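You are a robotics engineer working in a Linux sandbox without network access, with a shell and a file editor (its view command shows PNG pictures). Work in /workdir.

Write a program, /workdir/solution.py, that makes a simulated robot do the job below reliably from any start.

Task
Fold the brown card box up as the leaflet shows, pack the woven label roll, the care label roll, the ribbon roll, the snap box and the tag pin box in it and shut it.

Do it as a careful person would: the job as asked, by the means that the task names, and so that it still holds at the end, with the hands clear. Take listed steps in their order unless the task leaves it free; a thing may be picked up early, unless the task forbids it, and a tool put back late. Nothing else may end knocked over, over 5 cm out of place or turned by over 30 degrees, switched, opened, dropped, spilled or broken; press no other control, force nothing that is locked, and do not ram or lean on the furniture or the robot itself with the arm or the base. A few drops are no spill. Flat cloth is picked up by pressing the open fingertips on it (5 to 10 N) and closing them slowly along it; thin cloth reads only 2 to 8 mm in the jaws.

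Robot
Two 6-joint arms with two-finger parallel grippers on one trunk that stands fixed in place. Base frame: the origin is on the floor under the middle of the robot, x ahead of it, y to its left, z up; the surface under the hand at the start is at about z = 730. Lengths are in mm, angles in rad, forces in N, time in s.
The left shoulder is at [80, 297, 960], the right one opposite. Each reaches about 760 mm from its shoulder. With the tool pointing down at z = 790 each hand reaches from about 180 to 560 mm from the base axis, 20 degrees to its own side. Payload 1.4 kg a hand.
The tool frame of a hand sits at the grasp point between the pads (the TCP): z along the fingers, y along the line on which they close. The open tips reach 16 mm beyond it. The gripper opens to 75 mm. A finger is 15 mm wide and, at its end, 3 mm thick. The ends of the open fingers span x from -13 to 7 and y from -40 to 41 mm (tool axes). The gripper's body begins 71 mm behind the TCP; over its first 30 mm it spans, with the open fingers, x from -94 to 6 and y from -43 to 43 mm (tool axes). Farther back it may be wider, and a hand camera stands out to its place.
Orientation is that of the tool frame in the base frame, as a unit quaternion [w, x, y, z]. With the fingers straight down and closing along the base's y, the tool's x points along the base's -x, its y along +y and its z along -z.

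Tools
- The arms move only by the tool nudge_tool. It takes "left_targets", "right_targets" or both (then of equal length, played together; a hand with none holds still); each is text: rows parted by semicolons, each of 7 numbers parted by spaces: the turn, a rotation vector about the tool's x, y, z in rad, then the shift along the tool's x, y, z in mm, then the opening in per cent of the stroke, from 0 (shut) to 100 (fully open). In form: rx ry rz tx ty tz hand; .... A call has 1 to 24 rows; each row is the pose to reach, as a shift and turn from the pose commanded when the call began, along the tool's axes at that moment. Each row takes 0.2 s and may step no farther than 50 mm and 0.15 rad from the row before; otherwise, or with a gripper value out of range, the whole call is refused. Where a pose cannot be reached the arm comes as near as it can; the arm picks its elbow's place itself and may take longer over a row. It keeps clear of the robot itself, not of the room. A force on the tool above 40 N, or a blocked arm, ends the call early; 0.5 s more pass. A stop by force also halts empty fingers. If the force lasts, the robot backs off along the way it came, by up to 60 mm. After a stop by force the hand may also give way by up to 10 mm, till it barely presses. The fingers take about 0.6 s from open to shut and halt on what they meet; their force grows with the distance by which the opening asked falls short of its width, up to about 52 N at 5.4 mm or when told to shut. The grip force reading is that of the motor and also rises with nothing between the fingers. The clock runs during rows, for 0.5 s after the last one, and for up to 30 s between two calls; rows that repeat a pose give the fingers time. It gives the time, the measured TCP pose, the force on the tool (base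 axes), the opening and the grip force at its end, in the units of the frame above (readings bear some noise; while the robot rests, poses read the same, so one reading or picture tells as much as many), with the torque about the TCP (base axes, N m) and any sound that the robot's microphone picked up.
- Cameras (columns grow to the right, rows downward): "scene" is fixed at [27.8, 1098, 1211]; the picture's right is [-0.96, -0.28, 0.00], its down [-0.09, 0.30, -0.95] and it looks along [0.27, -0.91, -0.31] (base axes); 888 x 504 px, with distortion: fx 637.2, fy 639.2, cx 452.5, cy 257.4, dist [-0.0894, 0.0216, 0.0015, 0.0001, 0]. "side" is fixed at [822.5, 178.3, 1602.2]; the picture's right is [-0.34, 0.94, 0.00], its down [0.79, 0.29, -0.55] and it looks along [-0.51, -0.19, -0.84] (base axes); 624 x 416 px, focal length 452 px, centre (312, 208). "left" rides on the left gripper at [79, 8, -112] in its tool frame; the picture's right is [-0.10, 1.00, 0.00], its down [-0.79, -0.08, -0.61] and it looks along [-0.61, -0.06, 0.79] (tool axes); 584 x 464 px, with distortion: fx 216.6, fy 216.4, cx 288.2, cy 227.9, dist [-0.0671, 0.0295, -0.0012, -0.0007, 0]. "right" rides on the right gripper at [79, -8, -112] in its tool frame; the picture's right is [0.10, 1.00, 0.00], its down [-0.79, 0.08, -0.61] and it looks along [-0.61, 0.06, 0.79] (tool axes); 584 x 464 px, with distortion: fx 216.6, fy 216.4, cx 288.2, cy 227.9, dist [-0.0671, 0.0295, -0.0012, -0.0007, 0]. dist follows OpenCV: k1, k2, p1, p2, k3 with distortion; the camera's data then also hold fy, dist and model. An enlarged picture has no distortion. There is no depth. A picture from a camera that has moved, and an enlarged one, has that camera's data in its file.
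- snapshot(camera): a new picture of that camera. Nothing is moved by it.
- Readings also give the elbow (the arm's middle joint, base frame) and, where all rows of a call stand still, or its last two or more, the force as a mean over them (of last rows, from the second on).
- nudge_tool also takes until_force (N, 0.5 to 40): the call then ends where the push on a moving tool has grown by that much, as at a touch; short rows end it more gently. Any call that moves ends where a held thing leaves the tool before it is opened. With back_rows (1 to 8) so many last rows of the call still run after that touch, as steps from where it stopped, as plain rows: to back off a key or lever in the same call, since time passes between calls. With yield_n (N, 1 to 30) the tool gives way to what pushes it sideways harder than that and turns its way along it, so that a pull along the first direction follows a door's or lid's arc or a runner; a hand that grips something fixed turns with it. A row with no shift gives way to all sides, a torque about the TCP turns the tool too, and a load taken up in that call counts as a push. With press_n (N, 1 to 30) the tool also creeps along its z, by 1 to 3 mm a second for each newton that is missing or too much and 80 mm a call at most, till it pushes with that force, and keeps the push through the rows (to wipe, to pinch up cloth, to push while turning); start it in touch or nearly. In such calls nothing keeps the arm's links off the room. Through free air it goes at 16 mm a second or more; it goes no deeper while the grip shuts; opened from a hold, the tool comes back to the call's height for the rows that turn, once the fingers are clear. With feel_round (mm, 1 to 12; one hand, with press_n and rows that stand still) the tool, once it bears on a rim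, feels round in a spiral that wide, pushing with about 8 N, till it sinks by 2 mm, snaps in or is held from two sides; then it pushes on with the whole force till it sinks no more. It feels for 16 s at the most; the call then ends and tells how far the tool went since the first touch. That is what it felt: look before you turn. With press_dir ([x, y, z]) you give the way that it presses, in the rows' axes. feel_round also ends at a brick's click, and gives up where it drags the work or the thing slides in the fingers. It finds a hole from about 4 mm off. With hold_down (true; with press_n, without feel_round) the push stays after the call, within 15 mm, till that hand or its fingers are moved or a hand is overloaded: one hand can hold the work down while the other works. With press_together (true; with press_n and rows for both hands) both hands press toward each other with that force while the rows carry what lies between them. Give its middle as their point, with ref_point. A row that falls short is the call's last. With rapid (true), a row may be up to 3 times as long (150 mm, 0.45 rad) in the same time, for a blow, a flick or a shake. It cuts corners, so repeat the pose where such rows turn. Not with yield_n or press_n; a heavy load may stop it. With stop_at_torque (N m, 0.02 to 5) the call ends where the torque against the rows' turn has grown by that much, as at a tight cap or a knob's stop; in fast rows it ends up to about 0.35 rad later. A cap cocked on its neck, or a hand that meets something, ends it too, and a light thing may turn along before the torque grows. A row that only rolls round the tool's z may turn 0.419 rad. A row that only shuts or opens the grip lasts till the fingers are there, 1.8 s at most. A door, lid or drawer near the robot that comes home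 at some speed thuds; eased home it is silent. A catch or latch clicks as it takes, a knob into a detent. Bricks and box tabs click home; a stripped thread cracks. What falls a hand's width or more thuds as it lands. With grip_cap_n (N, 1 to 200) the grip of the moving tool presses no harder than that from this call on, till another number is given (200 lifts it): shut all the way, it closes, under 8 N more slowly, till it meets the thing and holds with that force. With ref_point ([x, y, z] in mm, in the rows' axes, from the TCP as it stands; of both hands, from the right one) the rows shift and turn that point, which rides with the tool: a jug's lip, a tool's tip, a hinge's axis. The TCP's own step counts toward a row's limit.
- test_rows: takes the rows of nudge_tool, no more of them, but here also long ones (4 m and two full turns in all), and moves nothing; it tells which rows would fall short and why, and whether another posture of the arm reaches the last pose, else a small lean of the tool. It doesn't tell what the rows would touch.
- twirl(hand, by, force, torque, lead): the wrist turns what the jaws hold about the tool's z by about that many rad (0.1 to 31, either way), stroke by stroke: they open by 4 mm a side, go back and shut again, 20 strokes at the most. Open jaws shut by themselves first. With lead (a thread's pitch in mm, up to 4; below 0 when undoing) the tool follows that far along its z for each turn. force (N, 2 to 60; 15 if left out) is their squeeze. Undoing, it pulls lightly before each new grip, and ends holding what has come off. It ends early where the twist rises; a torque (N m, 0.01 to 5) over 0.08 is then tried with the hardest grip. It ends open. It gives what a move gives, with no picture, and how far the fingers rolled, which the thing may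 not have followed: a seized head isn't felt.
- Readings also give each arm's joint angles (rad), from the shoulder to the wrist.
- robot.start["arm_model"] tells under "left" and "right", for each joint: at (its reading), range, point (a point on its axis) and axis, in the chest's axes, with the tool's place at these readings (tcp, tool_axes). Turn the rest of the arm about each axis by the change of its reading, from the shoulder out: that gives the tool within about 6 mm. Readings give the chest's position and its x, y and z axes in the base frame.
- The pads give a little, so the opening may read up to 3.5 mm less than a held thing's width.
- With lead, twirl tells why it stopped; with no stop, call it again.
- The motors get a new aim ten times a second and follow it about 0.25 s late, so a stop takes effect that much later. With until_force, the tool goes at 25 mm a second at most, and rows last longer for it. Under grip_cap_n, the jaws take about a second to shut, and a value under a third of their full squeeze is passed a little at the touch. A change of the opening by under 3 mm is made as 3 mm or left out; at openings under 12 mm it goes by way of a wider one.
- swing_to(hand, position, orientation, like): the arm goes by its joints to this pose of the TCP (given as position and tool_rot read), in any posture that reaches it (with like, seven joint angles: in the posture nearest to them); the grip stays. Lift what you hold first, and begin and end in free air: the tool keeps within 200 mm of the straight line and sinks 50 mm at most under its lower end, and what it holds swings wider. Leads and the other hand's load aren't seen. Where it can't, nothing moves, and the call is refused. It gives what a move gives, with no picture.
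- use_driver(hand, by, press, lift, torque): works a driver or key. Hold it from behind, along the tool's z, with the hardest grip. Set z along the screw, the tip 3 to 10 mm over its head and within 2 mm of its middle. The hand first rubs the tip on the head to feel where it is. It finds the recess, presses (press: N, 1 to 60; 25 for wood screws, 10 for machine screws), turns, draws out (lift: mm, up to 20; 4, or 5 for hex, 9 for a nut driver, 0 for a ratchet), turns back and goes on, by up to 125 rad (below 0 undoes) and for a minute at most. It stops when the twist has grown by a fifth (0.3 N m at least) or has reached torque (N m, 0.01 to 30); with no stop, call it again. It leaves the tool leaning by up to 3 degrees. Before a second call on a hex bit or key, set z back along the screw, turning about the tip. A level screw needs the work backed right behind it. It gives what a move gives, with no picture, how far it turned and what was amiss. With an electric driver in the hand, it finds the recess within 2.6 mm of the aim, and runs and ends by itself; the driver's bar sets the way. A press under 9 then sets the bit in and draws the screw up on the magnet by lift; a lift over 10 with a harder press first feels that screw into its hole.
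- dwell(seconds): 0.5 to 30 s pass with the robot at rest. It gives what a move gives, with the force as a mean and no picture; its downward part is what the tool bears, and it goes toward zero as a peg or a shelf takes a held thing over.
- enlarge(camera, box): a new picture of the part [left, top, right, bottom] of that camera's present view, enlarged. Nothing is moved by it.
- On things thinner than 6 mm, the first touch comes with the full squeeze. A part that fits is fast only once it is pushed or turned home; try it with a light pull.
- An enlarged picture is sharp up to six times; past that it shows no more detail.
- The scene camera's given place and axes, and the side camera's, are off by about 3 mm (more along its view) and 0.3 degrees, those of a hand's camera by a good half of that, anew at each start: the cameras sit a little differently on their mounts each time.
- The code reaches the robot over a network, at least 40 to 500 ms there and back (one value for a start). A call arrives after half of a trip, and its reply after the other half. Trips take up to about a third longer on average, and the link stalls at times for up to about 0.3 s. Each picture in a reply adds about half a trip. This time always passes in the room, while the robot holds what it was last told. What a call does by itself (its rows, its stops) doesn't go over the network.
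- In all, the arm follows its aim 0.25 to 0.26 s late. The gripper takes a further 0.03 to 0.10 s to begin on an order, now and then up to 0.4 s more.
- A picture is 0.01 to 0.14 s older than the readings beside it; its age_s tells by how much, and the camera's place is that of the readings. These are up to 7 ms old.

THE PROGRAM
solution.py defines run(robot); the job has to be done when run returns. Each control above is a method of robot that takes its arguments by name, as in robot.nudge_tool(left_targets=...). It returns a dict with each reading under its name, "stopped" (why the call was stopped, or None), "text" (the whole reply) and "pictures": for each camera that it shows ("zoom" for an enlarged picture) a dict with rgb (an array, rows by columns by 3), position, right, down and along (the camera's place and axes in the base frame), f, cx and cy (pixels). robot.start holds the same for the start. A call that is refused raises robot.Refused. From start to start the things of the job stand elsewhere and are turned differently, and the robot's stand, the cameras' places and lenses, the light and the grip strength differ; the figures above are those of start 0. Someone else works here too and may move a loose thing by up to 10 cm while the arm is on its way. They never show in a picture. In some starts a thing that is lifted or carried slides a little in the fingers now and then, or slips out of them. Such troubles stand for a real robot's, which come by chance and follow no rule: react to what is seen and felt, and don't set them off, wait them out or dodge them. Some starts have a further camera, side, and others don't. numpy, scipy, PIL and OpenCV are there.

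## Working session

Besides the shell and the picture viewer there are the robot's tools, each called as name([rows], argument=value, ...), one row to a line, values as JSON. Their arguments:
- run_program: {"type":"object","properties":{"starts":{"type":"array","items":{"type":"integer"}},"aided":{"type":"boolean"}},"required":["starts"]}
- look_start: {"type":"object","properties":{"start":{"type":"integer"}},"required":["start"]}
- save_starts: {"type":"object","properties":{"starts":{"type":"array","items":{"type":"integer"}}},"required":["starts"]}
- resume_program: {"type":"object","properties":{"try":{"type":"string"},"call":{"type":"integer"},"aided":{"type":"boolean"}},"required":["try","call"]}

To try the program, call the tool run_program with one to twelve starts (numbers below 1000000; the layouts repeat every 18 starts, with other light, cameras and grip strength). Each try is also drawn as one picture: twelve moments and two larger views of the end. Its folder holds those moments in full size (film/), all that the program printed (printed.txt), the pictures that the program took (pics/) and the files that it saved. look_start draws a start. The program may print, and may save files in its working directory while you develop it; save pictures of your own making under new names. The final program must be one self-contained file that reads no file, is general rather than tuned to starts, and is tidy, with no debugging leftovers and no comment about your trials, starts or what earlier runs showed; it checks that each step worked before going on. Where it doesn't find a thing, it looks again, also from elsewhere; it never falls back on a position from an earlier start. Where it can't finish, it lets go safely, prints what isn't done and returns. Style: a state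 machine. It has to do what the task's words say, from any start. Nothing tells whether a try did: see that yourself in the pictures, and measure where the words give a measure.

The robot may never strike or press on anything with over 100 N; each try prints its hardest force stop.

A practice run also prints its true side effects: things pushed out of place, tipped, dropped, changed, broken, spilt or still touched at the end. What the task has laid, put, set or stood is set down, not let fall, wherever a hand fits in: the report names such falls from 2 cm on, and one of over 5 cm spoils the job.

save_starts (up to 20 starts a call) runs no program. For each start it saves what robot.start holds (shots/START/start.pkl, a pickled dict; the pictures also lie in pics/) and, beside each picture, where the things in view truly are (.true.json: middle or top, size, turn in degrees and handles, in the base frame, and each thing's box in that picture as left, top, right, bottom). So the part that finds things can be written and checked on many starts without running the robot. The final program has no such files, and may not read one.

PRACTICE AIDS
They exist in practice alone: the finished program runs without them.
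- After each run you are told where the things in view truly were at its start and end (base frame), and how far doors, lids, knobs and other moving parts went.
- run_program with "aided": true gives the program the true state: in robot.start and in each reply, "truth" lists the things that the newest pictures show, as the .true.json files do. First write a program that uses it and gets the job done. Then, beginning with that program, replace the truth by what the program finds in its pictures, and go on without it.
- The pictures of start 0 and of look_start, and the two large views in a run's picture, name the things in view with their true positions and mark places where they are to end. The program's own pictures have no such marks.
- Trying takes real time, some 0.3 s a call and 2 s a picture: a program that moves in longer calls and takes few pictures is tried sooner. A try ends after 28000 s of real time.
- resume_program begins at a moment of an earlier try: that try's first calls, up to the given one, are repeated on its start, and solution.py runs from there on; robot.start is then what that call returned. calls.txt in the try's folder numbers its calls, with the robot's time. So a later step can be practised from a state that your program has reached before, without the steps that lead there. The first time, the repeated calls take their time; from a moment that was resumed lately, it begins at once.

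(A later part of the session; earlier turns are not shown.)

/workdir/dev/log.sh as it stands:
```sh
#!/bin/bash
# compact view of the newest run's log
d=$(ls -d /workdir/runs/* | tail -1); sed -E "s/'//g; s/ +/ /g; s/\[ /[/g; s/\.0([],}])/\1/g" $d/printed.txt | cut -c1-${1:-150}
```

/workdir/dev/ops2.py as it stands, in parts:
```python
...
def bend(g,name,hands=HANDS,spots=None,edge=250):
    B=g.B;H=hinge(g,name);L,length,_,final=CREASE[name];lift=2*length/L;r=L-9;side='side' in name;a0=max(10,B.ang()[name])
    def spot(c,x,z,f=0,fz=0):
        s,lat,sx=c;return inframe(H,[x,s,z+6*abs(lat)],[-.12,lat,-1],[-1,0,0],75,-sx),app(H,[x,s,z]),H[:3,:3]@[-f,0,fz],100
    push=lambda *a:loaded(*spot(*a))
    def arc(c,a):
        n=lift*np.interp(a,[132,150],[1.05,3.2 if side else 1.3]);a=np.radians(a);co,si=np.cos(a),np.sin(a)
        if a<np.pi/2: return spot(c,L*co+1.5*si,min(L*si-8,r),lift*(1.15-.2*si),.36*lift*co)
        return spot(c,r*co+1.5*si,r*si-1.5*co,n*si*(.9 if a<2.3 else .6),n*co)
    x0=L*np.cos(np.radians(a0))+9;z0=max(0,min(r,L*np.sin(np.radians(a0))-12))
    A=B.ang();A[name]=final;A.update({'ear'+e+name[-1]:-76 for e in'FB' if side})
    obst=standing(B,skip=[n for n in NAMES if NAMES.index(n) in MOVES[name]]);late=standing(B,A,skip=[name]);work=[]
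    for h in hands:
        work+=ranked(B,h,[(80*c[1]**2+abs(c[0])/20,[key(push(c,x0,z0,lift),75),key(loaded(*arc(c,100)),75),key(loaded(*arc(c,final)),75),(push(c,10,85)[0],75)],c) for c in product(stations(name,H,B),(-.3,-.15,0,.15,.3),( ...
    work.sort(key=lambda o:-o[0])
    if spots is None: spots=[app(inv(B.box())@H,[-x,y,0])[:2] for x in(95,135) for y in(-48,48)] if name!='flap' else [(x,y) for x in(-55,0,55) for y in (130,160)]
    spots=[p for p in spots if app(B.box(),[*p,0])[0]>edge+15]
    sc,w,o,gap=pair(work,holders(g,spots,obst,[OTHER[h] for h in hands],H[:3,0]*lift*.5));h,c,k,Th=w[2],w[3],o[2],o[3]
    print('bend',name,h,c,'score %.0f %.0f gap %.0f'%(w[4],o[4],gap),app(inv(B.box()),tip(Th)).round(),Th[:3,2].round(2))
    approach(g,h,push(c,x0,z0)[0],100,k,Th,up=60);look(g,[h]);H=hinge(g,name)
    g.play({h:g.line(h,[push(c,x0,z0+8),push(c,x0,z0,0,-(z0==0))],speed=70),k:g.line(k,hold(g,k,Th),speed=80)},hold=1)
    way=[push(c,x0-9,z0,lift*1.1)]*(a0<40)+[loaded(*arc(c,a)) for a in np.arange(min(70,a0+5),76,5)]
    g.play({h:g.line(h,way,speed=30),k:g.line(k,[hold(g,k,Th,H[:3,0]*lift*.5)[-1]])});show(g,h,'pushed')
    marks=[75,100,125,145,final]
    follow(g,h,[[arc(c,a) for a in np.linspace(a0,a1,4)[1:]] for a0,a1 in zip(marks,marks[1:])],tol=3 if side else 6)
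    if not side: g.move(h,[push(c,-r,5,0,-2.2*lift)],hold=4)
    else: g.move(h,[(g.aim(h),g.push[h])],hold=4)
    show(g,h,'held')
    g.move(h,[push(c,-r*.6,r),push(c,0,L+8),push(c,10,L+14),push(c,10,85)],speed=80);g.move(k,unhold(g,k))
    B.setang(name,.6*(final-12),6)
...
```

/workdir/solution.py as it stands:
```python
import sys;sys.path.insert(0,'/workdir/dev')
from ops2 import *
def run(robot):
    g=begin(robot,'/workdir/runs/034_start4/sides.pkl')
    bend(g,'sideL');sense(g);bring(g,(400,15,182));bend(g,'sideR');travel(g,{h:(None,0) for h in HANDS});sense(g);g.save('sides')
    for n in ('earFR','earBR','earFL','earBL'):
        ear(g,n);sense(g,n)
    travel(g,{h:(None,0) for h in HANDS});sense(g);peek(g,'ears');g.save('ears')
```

```bash
cd /workdir && sed -i 's/-(z0==0)/-float(z0==0)/' dev/ops2.py && cat dev/kin.py dev/vis.py && time python3 dev/dry.py 4
```

```text
import numpy as np
from scipy.spatial.transform import Rotation as Rot
SGN={'left':-1.0,'right':1.0}
LO=np.array([-2.583,-1.536,0.035,-1.536,0.035,-2.059]);HI=np.array([3.019,2.059,3.054,1.536,3.107,2.059])
def Rx(a): c,s=np.cos(a),np.sin(a); return np.array([[1,0,0],[0,c,-s],[0,s,c]])
def Ry(a): c,s=np.cos(a),np.sin(a); return np.array([[c,0,s],[0,1,0],[-s,0,c]])
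def Rz(a): c,s=np.cos(a),np.sin(a); return np.array([[c,-s,0],[s,c,0],[0,0,1]])
def T_(R=np.eye(3),p=(0,0,0)):
    T=np.eye(4);T[:3,:3]=R;T[:3,3]=p;return T
def inv(T): return T_(T[:3,:3].T,-T[:3,:3].T@T[:3,3])
DOWN=np.diag([-1.,1,-1])
def chain(h,q):
    s=SGN[h];Z=Rz(s*q[0]);b=np.array([60,-s*300,960.])
    sh=b+Z@[20,0,0];el=sh+Z@Ry(q[1])@[0,0,264];w4=el+Z@Ry(q[1]+q[2]-0.24)@[0,0,252.24]
    R0=Z@Ry(q[1]+q[2]+q[3]);W=w4+R0@[0,0,74]
    R=R0@Rx(s*(q[4]-np.pi/2))@Rz(s*q[5]);p=W+R@[44,0,166.3]
    pts=[b,sh,el,w4,W,W];ax=[np.array([0,0,s]),Z[:,1],Z[:,1],Z[:,1],s*R0[:,0],s*R[:,2]]
    return T_(R,p),np.array(pts),np.array(ax)
def fk(h,q): return chain(h,q)[0]
def jac(h,q):
    T,P,A=chain(h,q); return np.r_[np.cross(A,T[:3,3]-P).T,A.T]
def ik(h,T):
    s=SGN[h];R=T[:3,:3];W=T[:3,3]-R@[44,0,166.3]-[60,-s*300,960.]
    yaw=np.arctan2(W[1],W[0]);M=Rz(-yaw)@R;z=M[:,2]
    pit=np.arctan2(z[0],z[2]); pit=(pit+np.pi/4)%(2*np.pi)-np.pi/4
    a5=-np.arcsin(np.clip(z[1],-1,1));N=Rx(-a5)@Ry(-pit)@M;a6=np.arctan2(N[1,0],N[0,0])
    r=np.hypot(W[0],W[1])-20-74*np.sin(pit);hh=W[2]-74*np.cos(pit)
    c=(r*r+hh*hh-264**2-252.24**2)/(2*264*252.24)
    if abs(c)>1: return None
    e=np.arccos(c);q1=np.arctan2(r,hh)-np.arctan2(252.24*np.sin(e),264+252.24*c);q2=e+0.24
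    return np.array([s*yaw,q1,q2,pit-q1-q2,np.pi/2+s*a5,s*a6])
def margin(q): return -9 if q is None else min((q-LO).min(),(HI-q).min())
def readT(r,h):
    w=r[h+'_tool_rot'];return T_(Rot.from_quat([w[1],w[2],w[3],w[0]]).as_matrix(),r[h+'_position'])
def readq(r,h): return np.delete(np.array(r[h+'_joint angles']),2)
def quat(R): x=Rot.from_matrix(R).as_quat(); return [float(x[3]),float(x[0]),float(x[1]),float(x[2])]
def rv(R): return Rot.from_matrix(R).as_rotvec()
def vr(v): return Rot.from_rotvec(v).as_matrix()
def interp(A,B,t): return T_(A[:3,:3]@vr(t*rv(A[:3,:3].T@B[:3,:3])),A[:3,3]+t*(B[:3,3]-A[:3,3]))
def rowtext(C,Ts,g):
    out=[]
    for i,T in enumerate(Ts):
        D=inv(C)@T; out.append(' '.join('%.5f'%v for v in rv(D[:3,:3]))+' '+' '.join('%.2f'%v for v in D[:3,3])+' %.1f'%(g[i] if np.ndim(g) else g))
    return '; '.join(out)
import cv2,numpy as np
from kin import *
TH=3.0
def mir(P): return [(-x,y) for x,y in P]
_side=[(96.5,-63.5),(141.7,-63.5),(141.7,63.5),(96.5,63.5)]
_fe=[(99.5,-63.3),(99.5,-122),(129.5,-122),(139.7,-102),(139.7,-63.3)]
_be=[(139.7,63.3),(139.7,95),(129.5,115.5),(99.5,115.5),(99.5,63.3)]
_wing=[(92.5,117.7),(99,118.5),(107,124),(115,133),(122,144),(129,158),(129,213.5),(92.5,227.7)]
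# name: parent, hinge point, hinge axis, outline
PANELS={
 'floor':(None,None,None,[(-96.5,-66.5),(96.5,-66.5),(96.5,66.5),(-96.5,66.5)]),
 'sideR':('floor',(96.5,0),(0,-1),_side),'sideL':('floor',(-96.5,0),(0,1),mir(_side)[::-1]),
 'earFR':('sideR',(0,-63.3),(-1,0),_fe),'earFL':('sideL',(0,-63.3),(-1,0),mir(_fe)[::-1]),
 'earBR':('sideR',(0,63.3),(1,0),_be),'earBL':('sideL',(0,63.3),(1,0),mir(_be)[::-1]),
 'front':('floor',(0,-66.5),(-1,0),[(-98,-111.5),(98,-111.5),(98,-72),(96.5,-66.5),(-96.5,-66.5),(-98,-72)]),
 'top':('front',(0,-111.5),(-1,0),[(-93.5,-118.2),(93.5,-118.2),(93.5,-111.5),(-93.5,-111.5)]),
 'inner':('top',(0,-118.2),(-1,0),[(-93.5,-118.2),(-91,-162),(-71,-162),(-69,-165),(-37.5,-165),(-35,-162),(35,-162),(37.5,-165),(69,-165),(71,-162),(91,-162),(93.5,-118.2)]),
 'back':('floor',(0,66.5),(1,0),[(-96.5,66.5),(96.5,66.5),(96.5,111.6),(-96.5,111.6)]),
 'lid':('back',(0,111.6),(1,0),[(-92.5,111.6),(92.5,111.6),(92.5,234.6),(-92.5,234.6)]),
 'wingR':('lid',(92.5,0),(0,-1),_wing),'wingL':('lid',(-92.5,0),(0,1),mir(_wing)[::-1]),
 'flap':('lid',(0,234.6),(1,0),[(-87,234.6),(87,234.6),(75.5,271.3),(-75.5,271.3)]),
}
NAMES=list(PANELS)
TRUE={'right side':'sideR','left side':'sideL','right front ear':'earFR','left front ear':'earFL','right back ear':'earBR','left back ear':'earBL','front wall':'front','wall top':'top','inner wall':'inner','back wall':'back','lid':'lid','right lid wing':'wingR','left lid wing':'wingL','lid flap':'flap'}
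def frames(ang):
    F={}
    for n,(par,p,a,_) in PANELS.items():
        if par is None: F[n]=np.eye(4);continue
        R=vr(np.r_[a,0]*np.radians(ang.get(n,0.)));c=np.r_[p,0.]
        F[n]=F[par]@T_(R,c-R@c)
    return F
def app(T,P): return np.asarray(P)@T[:3,:3].T+T[:3,3]
def camT(p): 
    R=np.stack([p['right'],p['down'],p['along']],1);u,_,v=np.linalg.svd(R);return T_(u@v,p['position'])
def proj(p,X):
    z=np.maximum(X[...,2],1e-3);x=X[...,0]/z;y=X[...,1]/z
    if 'dist' in p:
        k1,k2,p1,p2,k3=p['dist'];r2=np.minimum(x*x+y*y,9);g=1+r2*(k1+r2*(k2+r2*k3))
        x,y=x*g+2*p1*x*y+p2*(r2+2*x*x),y*g+p1*(r2+2*y*y)+2*p2*x*y
    return np.stack([x*p['f']+p['cx'],y*p.get('fy',p['f'])+p['cy']],-1)
def rays(p,uv):
    uv=np.asarray(uv,float).reshape(-1,1,2);K=np.array([[p['f'],0,p['cx']],[0,p.get('fy',p['f']),p['cy']],[0,0,1]])
    x=cv2.undistortPointsIter(uv,K,np.array(p.get('dist',[0]*5),float),None,None,(3,30,1e-6)).reshape(-1,2)
    return np.c_[x,np.ones(len(x))]
def boxT(truth):
    b=[t for t in truth if t['name']=='brown card box'][0]
    return T_(Rz(np.radians(b['yaw'])),np.array(b['centre'])+[0,0,.5])
def draw(p,Tcb,ang,im=None,col=(0,255,0),s=1,z=1.5):
    im=cv2.resize(p['rgb'][...,::-1].copy(),None,fx=s,fy=s,interpolation=cv2.INTER_CUBIC) if im is None else im
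    F=frames(ang)
    for n,(_,_,_,P) in PANELS.items():
        P=np.array(P,float);Q=np.concatenate([np.linspace(a,b,8) for a,b in zip(P,np.roll(P,-1,0))])
        X=app(Tcb@F[n],np.c_[Q,np.full(len(Q),z)]);u=(proj(p,X)+.5)*s-.5
        ok=(X[:,2]>10)&(np.abs(u).max(1)<5000)&(np.hypot(X[:,0],X[:,1])<2.2*X[:,2])
        for i in range(len(u)-1):
            if ok[i] and ok[i+1]: cv2.line(im,tuple((u[i]*16).astype(int).tolist()),tuple((u[i+1]*16).astype(int).tolist()),col,1,cv2.LINE_AA,4)
    return im
def loadpic(f):
    import json
    p=json.load(open(f[:-4]+'.json'));p['rgb']=cv2.imread(f)[...,::-1].copy();return p

def chroma(rgb,blur=0.7):
    f=cv2.GaussianBlur(rgb.astype(np.float32),(0,0),blur)+2
    a=np.log(f[...,0]/f[...,1]);b=np.log(f[...,1]/f[...,2]);v=f.mean(2)
    return a,b,v
def greypoint(a,b,v):
    m=(v>70)&(v<245)
    H,ea,eb=np.histogram2d(a[m][::3],b[m][::3],bins=50,range=[[-.25,.25],[-.25,.25]])
    H=cv2.GaussianBlur(H,(0,0),1.5);i,j=np.unravel_index(H.argmax(),H.shape)
    return ea[i]+.005,eb[j]+.005
def cardmap(rgb,blur=0.7):
    a,b,v=chroma(rgb,blur);g=greypoint(a,b,v);a=a-g[0];b=b-g[1]
    t=(a*.165+b*.255)/.0923;d=(a*.255-b*.165)/.304
    return np.clip(t,0,1)*np.exp(-(d/.11)**4)*np.clip((2.4-t)*2,0,1),t,v

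def _samples(step=5.0):
    S=[]
    for k,n in enumerate(NAMES):
        P=np.array(PANELS[n][3],float)
        area=np.sum(P[:,0]*np.roll(P[:,1],-1)-P[:,1]*np.roll(P[:,0],-1))
        for a,b in zip(P,np.roll(P,-1,0)):
            L=np.linalg.norm(b-a);e=(b-a)/L;m=max(1,int(round(L/step)))
            if L<4: continue
            for t in (np.arange(m)+.5)/m: S.append([k,*(a+t*(b-a)),*e,*(np.sign(area)*np.array([e[1],-e[0]]))])
    return np.array(S)
SAMP=_samples()
def clipnear(X,z0=15):
    out=[]
    for a,b in zip(X,np.roll(X,-1,0)):
        if a[2]>=z0: out.append(a)
        if (a[2]>=z0)!=(b[2]>=z0): out.append(a+(b-a)*(z0-a[2])/(b[2]-a[2]))
    return np.array(out)
def polypix(p,X):
    X=clipnear(X)
    if len(X)<3: return None
    t=np.arange(10)[None,:,None]/10
    X=(X[:,None]*(1-t)+np.roll(X,-1,0)[:,None]*t).reshape(-1,3)
    return np.clip(proj(p,X),-4000,4000)
def rendermask(p,Tcb,F):
    M=np.zeros(p['rgb'].shape[:2],np.uint8)
    for n in NAMES:
        P=np.array(PANELS[n][3],float)
        for z in (-1.5,1.5):
            u=polypix(p,app(Tcb@F[n],np.c_[P,np.full(len(P),z)]))
            if u is not None: cv2.fillPoly(M,[(u*8).round().astype(np.int32)],1,shift=3)
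    return M
def samp(im,u,border=0):
    u=np.asarray(u,np.float32);sh=u.shape[:-1];u=u.reshape(len(u),-1,2)
    return cv2.remap(im,u[...,0].copy(),u[...,1].copy(),cv2.INTER_LINEAR,borderMode=cv2.BORDER_CONSTANT,borderValue=border).reshape(sh)
def place(F,k,P):
    M=np.array([F[n] for n in NAMES])[k]
    return np.einsum('nij,nj->ni',M[:,:3,:3],P)+M[:,:3,3]
def prep(p):
    if 'card' in p: return
    c,t,v=cardmap(p['rgb']);p['card']=c;p['v']=v
    vm=np.median(v[c>.8]) if (c>.8).sum()>200 else np.median(v)
    dark=((v<.62*vm)&(c<.5)).astype(np.uint8)
    dark=cv2.dilate(cv2.morphologyEx(dark,cv2.MORPH_OPEN,np.ones((5,5),np.uint8)),np.ones((7,7),np.uint8))
    p['free']=(1-dark).astype(np.float32)
def silhouette(p,Tcb,ang):
    F=frames(ang);k=SAMP[:,0].astype(int);n=len(k)
    mk=lambda xy,z:app(Tcb,place(F,k,np.c_[xy,np.full(n,z)]))
    X=mk(SAMP[:,1:3],0);u=proj(p,X)
    e=proj(p,mk(SAMP[:,1:3]+SAMP[:,3:5],0))-u;le=np.linalg.norm(e,axis=1)+1e-9;nr=np.c_[e[:,1],-e[:,0]]/le[:,None]
    nr*=np.where(((proj(p,mk(SAMP[:,1:3]+SAMP[:,5:7],0))-u)*nr).sum(1)<0,-1,1)[:,None]
    z=np.where(((proj(p,mk(SAMP[:,1:3],1.5))-u)*nr).sum(1)>0,1.5,-1.5)
    P=np.c_[SAMP[:,1:3],z];u=proj(p,app(Tcb,place(F,k,P)))
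    H,W=p['rgb'].shape[:2];M=rendermask(p,Tcb,F).astype(np.float32)
    ok=(X[:,2]>20)&(u[:,0]>3)&(u[:,0]<W-4)&(u[:,1]>3)&(u[:,1]<H-4)&(np.hypot(X[:,0],X[:,1])<2.3*X[:,2])
    ok&=samp(M,u[:,None]+nr[:,None]*np.array([2.5,4,6])[None,:,None]).max(1)<.3
    return k[ok],P[ok],u[ok],nr[ok],np.clip(le[ok]*5/4,.2,1)
def search(p,u,nr,L):
    w=4;s=np.arange(-L-w,L+w+.01,.5);U=u[:,None]+nr[:,None]*s[None,:,None]
    c=samp(p['card'],U);fr=samp(p['free'],U)
    m=2*w;ker=np.r_[np.linspace(.4,1,m),0,-np.linspace(1,.4,m)];ker/=ker[:m].sum()
    sc=cv2.filter2D(c,-1,ker[None].astype(np.float32))[:,m:-m];fr=cv2.erode(fr,np.ones((1,2*m+1),np.uint8))[:,m:-m];s=s[m:-m]
    sc=sc*(fr>.9);j=(sc*(1-.3*(s/L)**2)).argmax(1);i=np.arange(len(u));best=sc[i,j]
    jj=np.clip(j,1,len(s)-2);a,b,c_=sc[i,jj-1],sc[i,jj],sc[i,jj+1]
    d=s[jj]+.5*np.clip(.5*(a-c_)/np.minimum(a-2*b+c_,-1e-6),-1,1)
    return d,(best>.4)&(j==jj),fr[:,len(s)//2]>.9
def expT(x): return T_(vr(x[:3]),x[3:6])
def fitcam(p,Tcb0,ang,sig=(.06,8),Ls=(35,25,16,10,6,4,3),piv=(0,-15,145)):
    """camera correction only"""
    prep(p);x=np.zeros(6);Pv=T_(p=piv);W=np.r_[[1/sig[0]]*3,[1/sig[1]]*3]
    Tx=lambda x:Pv@inv(expT(x))@inv(Pv)@Tcb0
    F=frames(ang);q=0;cov=np.eye(6)
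    for L in Ls:
        k,P,u,nr,wt=silhouette(p,Tx(x),ang)
        if len(k)<10: return Tx(x),0,0,cov
        d,ok,vis=search(p,u,nr,L);tg=u+nr*d[:,None];X=place(F,k,P)[ok];n=nr[ok];tg=tg[ok]
        f=lambda x:((proj(p,app(Tx(x),X))-tg)*n).sum(1)
        for it in range(4):
            r=f(x);J=np.stack([(f(x+np.eye(6)[i]*h)-r)/h for i,h in enumerate([1e-4]*3+[1e-2]*3)],1)
            sc=max(.7,L/(3+it));w=wt[ok]/(1+(r/sc)**2)**2/(sc*sc*4)
            A=J.T@(J*w[:,None])+np.diag(W*W);x=x-np.linalg.solve(A,J.T@(w*r)+W*W*x)
        cov=np.linalg.inv(A);r=f(x)
    return Tx(x),(np.abs(r)<1.2).sum()/max(1,vis.sum()),(np.abs(r)<1.2).sum(),cov
bend sideL right (-25, 0.3, -1) score 25 6 gap 23 [ 38. -48.   2.] [ 0.2 -0.5 -0.9]
look 1.00 100 box err [-11. -14.] 5.0 {'sideR': 78, 'sideL': 75}

Traceback (most recent call last):
  File "/workdir/dev/dry.py", line 44, in <module>
    with contextlib.redirect_stdout(o): runpy.run_path('/workdir/solution.py')['run'](f)
                                        ~~~~~~~~~~~~~~~~~~~~~~~~~~~~~~~~~~~~~~~~~~~~~^^^
  File "/workdir/solution.py", line 5, in run
    bend(g,'sideL');sense(g);bring(g,(400,15,182));bend(g,'sideR');travel(g,{h:(None,0) for h in HANDS});sense(g);g.save('sides')
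    ~~~~^^^^^^^^^^^
  File "/workdir/dev/ops2.py", line 78, in bend
    way=[push(c,x0-9,z0,lift*1.1)]*(a0<40)+[loaded(*arc(c,a)) for a in np.arange(min(70,a0+5),76,5)]
        ~~~~~~~~~~~~~~~~~~~~~~~~~~^^~~~~~~
TypeError: can't multiply sequence by non-int of type 'numpy.bool'

real	0m2.091s
user	0m2.007s
sys	0m0.105s
```

```bash
cd /workdir && sed -i 's/\]\*(a0<40)/]*int(a0<40)/' dev/ops2.py && time python3 dev/dry.py 4
```

```text
bend sideL right (-25, 0.3, -1) score 25 6 gap 23 [ 38. -48.   2.] [ 0.2 -0.5 -0.9]
drag left ((0, 30), np.float64(0.0), 0) 1 score 25
bend sideR right (25, -0.15, 1) score 25 -3 gap 20 [-39. -48.   2.] [-0.1 -0.5 -0.9]
earFR left [-0.4 -0.9  0. ] [ 0.2 -0.1 -1. ] 0.4 0.44 score 12 25 25 gap 76 [  0. 150.   2.] [ 0.  0. -1.]
earBR right [-0.5  0.8  0.2] [ 0.2  0.4 -0.9] 0.4 0.34 score 12 25 25 gap 41 [ -0. -95.   2.] [ 0. -0. -1.]
earFL left [-0.6  0.6 -0.5] [ 0.2 -0.5 -0.9] 0.4 0.39 score 8 25 25 gap 61 [  0. 150.   2.] [ 0.  0. -1.]
earBL right [-0.7  0.7  0.1] [ 0.4  0.6 -0.8] 0 0.42 score 7 25 25 gap 45 [ -0. -95.   2.] [ 0. -0. -1.]
dry ok
real	0m10.083s
user	0m10.057s
sys	0m0.089s
```

resume_program(try="034_start4", call=157, aided=true)

```text
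start 4: the program ran to its end; ended at 389 s after 122 calls; force stops 0; side effects: none; picture: runs/043_start4/film.png
truly, at the start (base frame, mm): brown card box middle [379.0, 28.0, 731.0], turned 177.0 degrees; woven label roll middle [491.0, -284.0, 739.0], turned 12.0 degrees; brown card box inside top [379.0, 26.0, 733.0], turned 177.0 degrees; care label roll middle [602.0, -163.0, 740.0], turned -83.0 degrees; ribbon roll middle [576.0, 24.0, 738.0], turned -171.0 degrees; snap box middle [693.0, 242.0, 740.0], turned 122.0 degrees; tag pin box middle [600.0, 123.0, 740.0], turned -125.0 degrees; brown card box wall top middle [384.0, 143.0, 731.0], turned to -0.0 degrees (shut 90.0, open 0.0); brown card box inner wall middle [386.0, 168.0, 731.0], turned to 0.0 degrees (shut 90.0, open 0.0); brown card box front wall middle [383.0, 117.0, 731.0], turned to -0.0 degrees (shut 90.0, open 0.0); brown card box right front ear middle [264.0, 125.0, 731.0], turned to -0.0 degrees (shut 90.0, open 0.0); brown card box left front ear middle [502.0, 114.0, 731.0], turned to -0.0 degrees (shut 90.0, open 0.0); brown card box right side middle [260.0, 33.0, 731.0], turned to 0.0 degrees (shut 90.0, open 0.0); brown card box left side middle [498.0, 22.0, 731.0], turned to 0.0 degrees (shut 90.0, open 0.0); brown card box back wall middle [375.0, -62.0, 731.0], turned to -0.0 degrees (shut 90.0, open 0.0); brown card box right back ear middle [256.0, -56.0, 731.0], turned to 0.0 degrees (shut 90.0, open 0.0)
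truly, at the end (base frame, mm): brown card box middle [401.0, 11.0, 732.0], turned -179.0 degrees; woven label roll middle [491.0, -284.0, 739.0], turned 12.0 degrees; brown card box inside top [401.0, 9.0, 733.0], turned -179.0 degrees; care label roll middle [602.0, -163.0, 740.0], turned -83.0 degrees; ribbon roll middle [583.0, 23.0, 738.0], turned -173.0 degrees; snap box middle [693.0, 242.0, 740.0], turned 122.0 degrees; tag pin box middle [600.0, 123.0, 740.0], turned -125.0 degrees; small square tray middle [370.0, 410.0, 741.0], turned -90.0 degrees; brown card box lid flap middle [407.0, -242.0, 732.0], turned to 0.0 degrees (shut 90.0, open 0.0); brown card box right lid wing middle [296.0, -168.0, 732.0], turned to 0.2 degrees (shut 90.0, open 0.0); spare label bundle middle [335.0, 522.0, 742.0], turned -84.0 degrees; thread reel middle [415.0, 520.0, 757.0], turned 90.0 degrees; brown card box lid middle [405.0, -162.0, 732.0], turned to 0.0 degrees (shut 90.0, open 0.0); brown card box inner wall middle [398.0, 151.0, 732.0], turned to 0.0 degrees (shut 90.0, open 0.0); brown card box wall top middle [398.0, 126.0, 732.0], turned to 0.6 degrees (shut 90.0, open 0.0); brown card box right front ear middle [324.0, 75.0, 761.0], turned to 85.2 degrees (shut 90.0, open 0.0)
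truly, parts that move: brown card box wall top turns from 90 (shut) to 0 (open) degrees: -0 at the start, -0 to 0.6 on the way, 0.6 at the end; brown card box inner wall turns from 90 (shut) to 0 (open) degrees: 0 at the start, 0 to 0 on the way, 0 at the end; brown card box front wall turns from 90 (shut) to 0 (open) degrees: -0 at the start, -0.1 to 0.7 on the way, 0 at the end; brown card box right front ear turns from 90 (shut) to 0 (open) degrees: -0 at the start, -0.5 to 152 on the way, 85.2 at the end; brown card box left front ear turns from 90 (shut) to 0 (open) degrees: -0 at the start, -28 to 152.4 on the way, 82.8 at the end; brown card box right side turns from 90 (shut) to 0 (open) degrees: 0 at the start, 0 to 106.7 on the way, 73.8 at the end; brown card box left side turns from 90 (shut) to 0 (open) degrees: 0 at the start, 0 to 146.8 on the way, 71.1 at the end; brown card box back wall turns from 90 (shut) to 0 (open) degrees: -0 at the start, -0.8 to 0.6 on the way, -0 at the end
5 0.1] {'earFR': 151.4} [ 73.4 -35.4  11.2] [ 73.4 -35.6  11.1] [-2.8, 1.6, 1.2] 0.3 0.1
earFR => {'box': [401, 11, 732, -179, 0], 'earFR': 85, 'sideR': 73, 'earBL': -12}
earBR right [-0.5  0.8  0.2] [ 0.2  0.4 -0.9] 0 0.34 score 13 25 25 gap 39 [  0. -35.   2.] [ 0. -0. -1.]
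look 1.01 180 box err [-1.3 -2.2] -0.2 {'sideL': 6}
0.0 e[ 3. -2. -0.] F[0.  1.2 0. ] {'box': [401.0, 11.0, 731.0, -179.0, 0], 'earBR': 99.8, 'earFR': 85.3, 'sideR': 77.0, 'inner': -0.0, 'sideL': 78.8, 'earFL': -12.5} [63.2 61.1 23. ] [63.2 61.1 23. ] [-1.4, -1.9, 1.5] 0.0 40.4
1.0 e[ 4. -1.  2.] F[-1.  -0.6  1.3] {'earBR': 142.1, 'sideR': 74.0} [73.9 34.5 17.3] [73.9 34.5 17.3] [1.6, -0.3, 2.7] 0.0 39.7
earBR => {'box': [401, 11, 731, -179, 0], 'earBR': 77, 'earFR': 85, 'sideL': 79, 'sideR': 74, 'earFL': -12}
earFL left [-0.6  0.6 -0.5] [ 0.2 -0.5 -0.9] 0.4 0.39 score 10 25 25 gap 56 [  0. 150.   2.] [ 0.  0. -1.]
look 0.99 132 box err [-0.2 -1.7] -0.2 {}
0.0 e[ 0.  6. -2.] F[ 0.3 -0.9  0.2] {'box': [401.0, 11.0, 733.0, -179.0, 1], 'lid': 0.3, 'earFL': 110.0, 'front': 0.0, 'back': 0.6, 'sideL': 73.5, 'flap': 0.0, 'wingL': 0.2} [-52.3 -53.   21.3] [-52.3 -53.2  21.3] [-2.8, 3.2, 1.6] 0.3 0.1
1.0 e[-9.  4. -5.] F[0.4 0.1 0.1] {'box': [401.0, 11.0, 732.0, -179.0, 0], 'earFL': 151.5, 'sideL': 71.1, 'back': -0.1, 'wingR': 0.2} [-74.9 -25.8  22.1] [-74.9 -26.1  22. ] [-2.5, 3.1, 1.5] 0.3 0.2
1.1 e[-5.  0. -2.] F[-0.2  0.1  0.3] {'box': [401.0, 11.0, 731.0, -179.0, 0], 'earFL': 146.2} [-71.1 -29.2  19.2] [-71.1 -29.5  19.2] [-3.3, 2.2, 1.6] 0.3 0.0
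earFL => {'box': [401, 11, 732, -179, 0], 'earFL': 83, 'sideL': 73, 'earBR': 77}
earBL right [-0.6 -0.7 -0.5] [ 0.1  0.5 -0.9] 0.4 0.44 score 9 25 25 gap 44 [  0. -95.   2.] [ 0. -0. -1.]
look 0.98 113 box err [-0.  -0.8] -0.1 {}
0.0 e[ 0. -8. -2.] F[0.3 0.8 0.1] {'box': [401.0, 11.0, 732.0, -179.0, 0], 'top': 0.6, 'earBL': 111.5, 'inner': 0.0, 'back': -0.8, 'sideL': 72.0, 'earFR': 85.2, 'earFL': 82.8} [-60.3  52.4  24.5] [-60.3  52.4  24.5] [-2.5, -2.4, -0.1] 0.0 40.6
1.0 e[-4. -0. -0.] F[ 0.5 -0.1  0.6] {'earBL': 149.1, 'sideL': 71.2, 'back': -0.2, 'sideR': 73.8} [-75.6  33.9  19.3] [-75.6  33.9  19.3] [-2.8, -2.4, 1.1] 0.0 40.4
earBL => {'box': [401, 11, 732, -179, 0], 'earBL': 82, 'earFL': 83, 'earFR': 85, 'sideL': 71}
 => {'box': [401, 11, 732, -179, 0], 'earFR': 85}
1 ears {'box': [401.0, 11.0, 732.0, -179.0, 0], 'earFR': 85.2} ('l', [104.6, -332.2, 218.3], [1.7, -0.7, 1.2]) ('r', [127.0, 345.9, 218.4], [1.8, 0.1, 0.9])
SAVED ears call 279
```

```bash
cd /workdir && dev/log.sh 170 | head -48
```

```text
bend sideL right (-25, 0.3, -1) score 25 6 gap 23 [38. -48. 2.] [0.2 -0.5 -0.9]
look 1.01 113 box err [-2.4 2.5] -0.3 {}
pushed {box: [369, 12, 731, -178, 0], sideL: 105.8, earFR: -0.5, sideR: 77.8} [-88.2 23.2 29.3] [-14.5 25.5 42.9] [7.1, 3, -2] 75.0 0.5
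0.0 e[18. 1. 8.] F[-3.7 -0.5 -0.1] {box: [369, 11, 731, -178, 0], sideL: 127.5} [-74.2 25.3 29.5] [-0.4 27.7 42.7] [6.8, 3, -0.7] 75.0 0.1
0.1 e[16. 1. 6.] F[-2.2 -0.7 0.3] {sideL: 124.6} [-75.5 25.7 31.7] [-1.6 27.9 43.9] [5.9, 2.4, -0.2] 75.0 0.5
1.0 e[-0. 1. -0.] F[-1.4 -0.6 -2.1] {sideL: 120.7} [-77.3 25.7 32.4] [-2.9 27.9 40.9] [4.7, 2.2, 2] 75.0 0.6
2.0 e[-1. 1. 1.] F[-2.4 -0.6 -10.2] {sideL: 138.2, earBL: -6.2, earFL: -6.2} [-68.8 26.4 22.4] [5.7 28.7 30.3] [4.4, 1.9, 9.6] 75.0 0.4
3.0 e[-3. 2. -2.] F[-1.5 -0.3 -15.3] {box: [369, 11, 731, -179, 0], sideL: 144.1, earBL: -20.5, earFL: -20.5} [-66. 26.6 18.3] [8.6 28.7 25.8] [3.7, 2.4, 15.5] 75.0 0.1
3.1 e[-1. 1. -1.] F[-1.6 -0.1 -15.5] {sideL: 146.3, earBL: -27.7, earFL: -27.7} [-64.8 26. 17.3] [9.8 28. 24.7] [3.8, 0.9, 14.1] 75.0 0.3
held {sideL: 146.8} [-64.8 26.6 16.4] [9.8 28.5 23.9] [2, -0.9, 14.6] 75.0 0.0
 => {box: [369, 11, 732, -179, 0], sideL: 86, sideR: 78, earBL: -12, earFL: -12}
bring => {box: [369, 11, 732, -179, 0], sideL: 86, sideR: 78, earBL: -12, earFL: -12}
drag left ((0, 30), np.float64(0.0), 0) 1 score 25
look 0.99 128 box err [-0.1 -0.4] 0.2 {}
e[-8. -2. -0.] f[4. 0.6 0. ] {box: [402, 12, 731, -178, 0], sideL: 85.4, earBL: -11.7, earBR: -0.5, lid: -0.1, earFL: -11.6} [-40.2 54.4 1.5] [-39.4 -5.6 2. ] [-7, 1.6, 9
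e[-8. -2. -0.] f[3.1 0.2 0. ] {} [-40.1 54.9 2. ] [-39.3 -5.1 2.4] [-1.6, -1.6, 9.7] 60.0 0.2
e[-8. -1. -0.] f[2.2 -0.2 0. ] {} [-39.8 55.1 2. ] [-38.9 -4.9 2.3] [-2.3, -1.6, 9.8] 60.0 0.1
bring => {box: [402, 12, 731, -178, 0], sideL: 85, sideR: 78, earBL: -12, earFL: -12}
bend sideR right (25, -0.15, 1) score 25 -8 gap 21 [-38. -48. 2.] [-0.1 -0.5 -0.9]
look 1.01 136 box err [-1. 2.2] -0.6 {}
pushed {box: [401, 11, 732, -179, 0], front: 0.7, sideR: 106.7, earFL: -12.5, sideL: 79.3, inner: -0, earFR: -0.5} [14.1 26.4 52.7] [87.8 24.4 38.9] [-4.3, -3.2, 0.2] 75.
0.0 e[-29. -5. -5.] F[3.5 0.3 -2.2] {box: [401, 11, 731, -179, 0], sideR: 78.5} [-10.3 23.5 57. ] [63.2 21. 42. ] [-2, -2.2, 0.7] 75.0 0.0
0.1 e[-26. -4. -2.] F[1.5 0.3 -1.9] {} [-8.2 22.9 53.1] [65.3 21.2 38.6] [-1.6, -1.5, 0.4] 75.0 0.0
1.0 e[2. 4. 7.] F[0.4 0.2 -1.6] {} [4.4 29.3 32.9] [78.9 28.5 24.4] [-2.5, -2.7, 0.5] 75.0 0.1
2.0 e[7. 11. 20.] F[0.6 0.5 -3.7] {} [0.3 37.3 10.1] [75. 35.9 3.3] [-2.2, -1.6, 0.7] 75.0 0.0
2.1 e[-2. 2. 15.] F[-0.5 -0. 2.3] {} [-8.6 28.6 16.9] [65.9 27.2 8.3] [-2.2, -1.7, -0.4] 75.0 0.0
3.0 e[8. 2. 6.] F[-1. -0.4 -0.5] {} [-3.5 27.4 16.3] [71.2 26.3 9.8] [-3.2, -2, 1] 75.0 0.2
3.1 e[5. 0. 5.] F[-0.6 -0.7 1. ] {} [-5.8 26. 18. ] [68.9 24.9 11.3] [-2.8, -1.2, 0.7] 75.0 0.0
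3.2 e[3. -1. 3.] F[-0.3 -1.1 2.2] {} [-7.8 24.7 19.9] [66.9 23.6 12.8] [-2.1, -0.7, 0] 75.0 0.0
held {} [-8.1 24.7 19.9] [66.6 23.6 12.8] [-1.3, 0.1, 0] 75.0 0.1
 => {box: [401, 11, 732, -179, 0]}
SAVED sides call 222
earFR left [-0.5 -0.8 0.2] [0.2 -0.4 -0.9] 0.4 0.30 score 13 25 25 gap 96 [0. 150. 2.] [0. 0. -1.]
look 0.93 112 box err [-1.1 -2.2] 0.3 {sideR: 10}
0.0 e[-6. 8. -4.] F[-0.6 -0.6 -0.2] {box: [401, 11, 732, -179, 0], earFR: 108.6, lid: 0.1, flap: 0, wingR: 0.1} [44.3 -52.7 17. ] [44.4 -53. 16.8] [-2.3, 1.3, 1.7] 0.3 0.
0.1 e[0. 5. -2.] F[-0.5 0.3 -0.3] {earFR: 107.7, sideR: 77.1} [50.2 -55.8 15.3] [50.3 -56.1 15.2] [-2.3, 1.1, 1.6] 0.3 0.1
1.0 e[9. -2. 1.] F[-0.5 1. -0. ] {earFR: 152, sideR: 75.2, earBR: -0.4} [72. -33. 11.2] [72. -33.3 11.1] [-3.3, 1.6, 0.5] 0.3 0.1
1.1 e[11. -5. 1.] F[0.7 0.5 0.1] {earFR: 151.4} [73.4 -35.4 11.2] [73.4 -35.6 11.1] [-2.8, 1.6, 1.2] 0.3 0.1
earFR => {box: [401, 11, 732, -179, 0], earFR: 85, sideR: 73, earBL: -12}
earBR right [-0.5 0.8 0.2] [0.2 0.4 -0.9] 0 0.34 score 13 25 25 gap 39 [0. -35. 2.] [0. -0. -1.]
look 1.01 180 box err [-1.3 -2.2] -0.2 {sideL: 6}
0.0 e[3. -2. -0.] F[0. 1.2 0. ] {box: [401, 11, 731, -179, 0], earBR: 99.8, earFR: 85.3, sideR: 77, inner: -0, sideL: 78.8, earFL: -12.5} [63.2 61.1 23. ] [63.2 61.1 23. 
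1.0 e[4. -1. 2.] F[-1. -0.6 1.3] {earBR: 142.1, sideR: 74} [73.9 34.5 17.3] [73.9 34.5 17.3] [1.6, -0.3, 2.7] 0.0 39.7
earBR => {box: [401, 11, 731, -179, 0], earBR: 77, earFR: 85, sideL: 79, sideR: 74, earFL: -12}
earFL left [-0.6 0.6 -0.5] [0.2 -0.5 -0.9] 0.4 0.39 score 10 25 25 gap 56 [0. 150. 2.] [0. 0. -1.]
look 0.99 132 box err [-0.2 -1.7] -0.2 {}
0.0 e[0. 6. -2.] F[0.3 -0.9 0.2] {box: [401, 11, 733, -179, 1], lid: 0.3, earFL: 110, front: 0, back: 0.6, sideL: 73.5, flap: 0, wingL: 0.2} [-52.3 -53. 21.3] [-52.3 -53.
1.0 e[-9. 4. -5.] F[0.4 0.1 0.1] {box: [401, 11, 732, -179, 0], earFL: 151.5, sideL: 71.1, back: -0.1, wingR: 0.2} [-74.9 -25.8 22.1] [-74.9 -26.1 22. ] [-2.5, 3.1, 1.5] 
```

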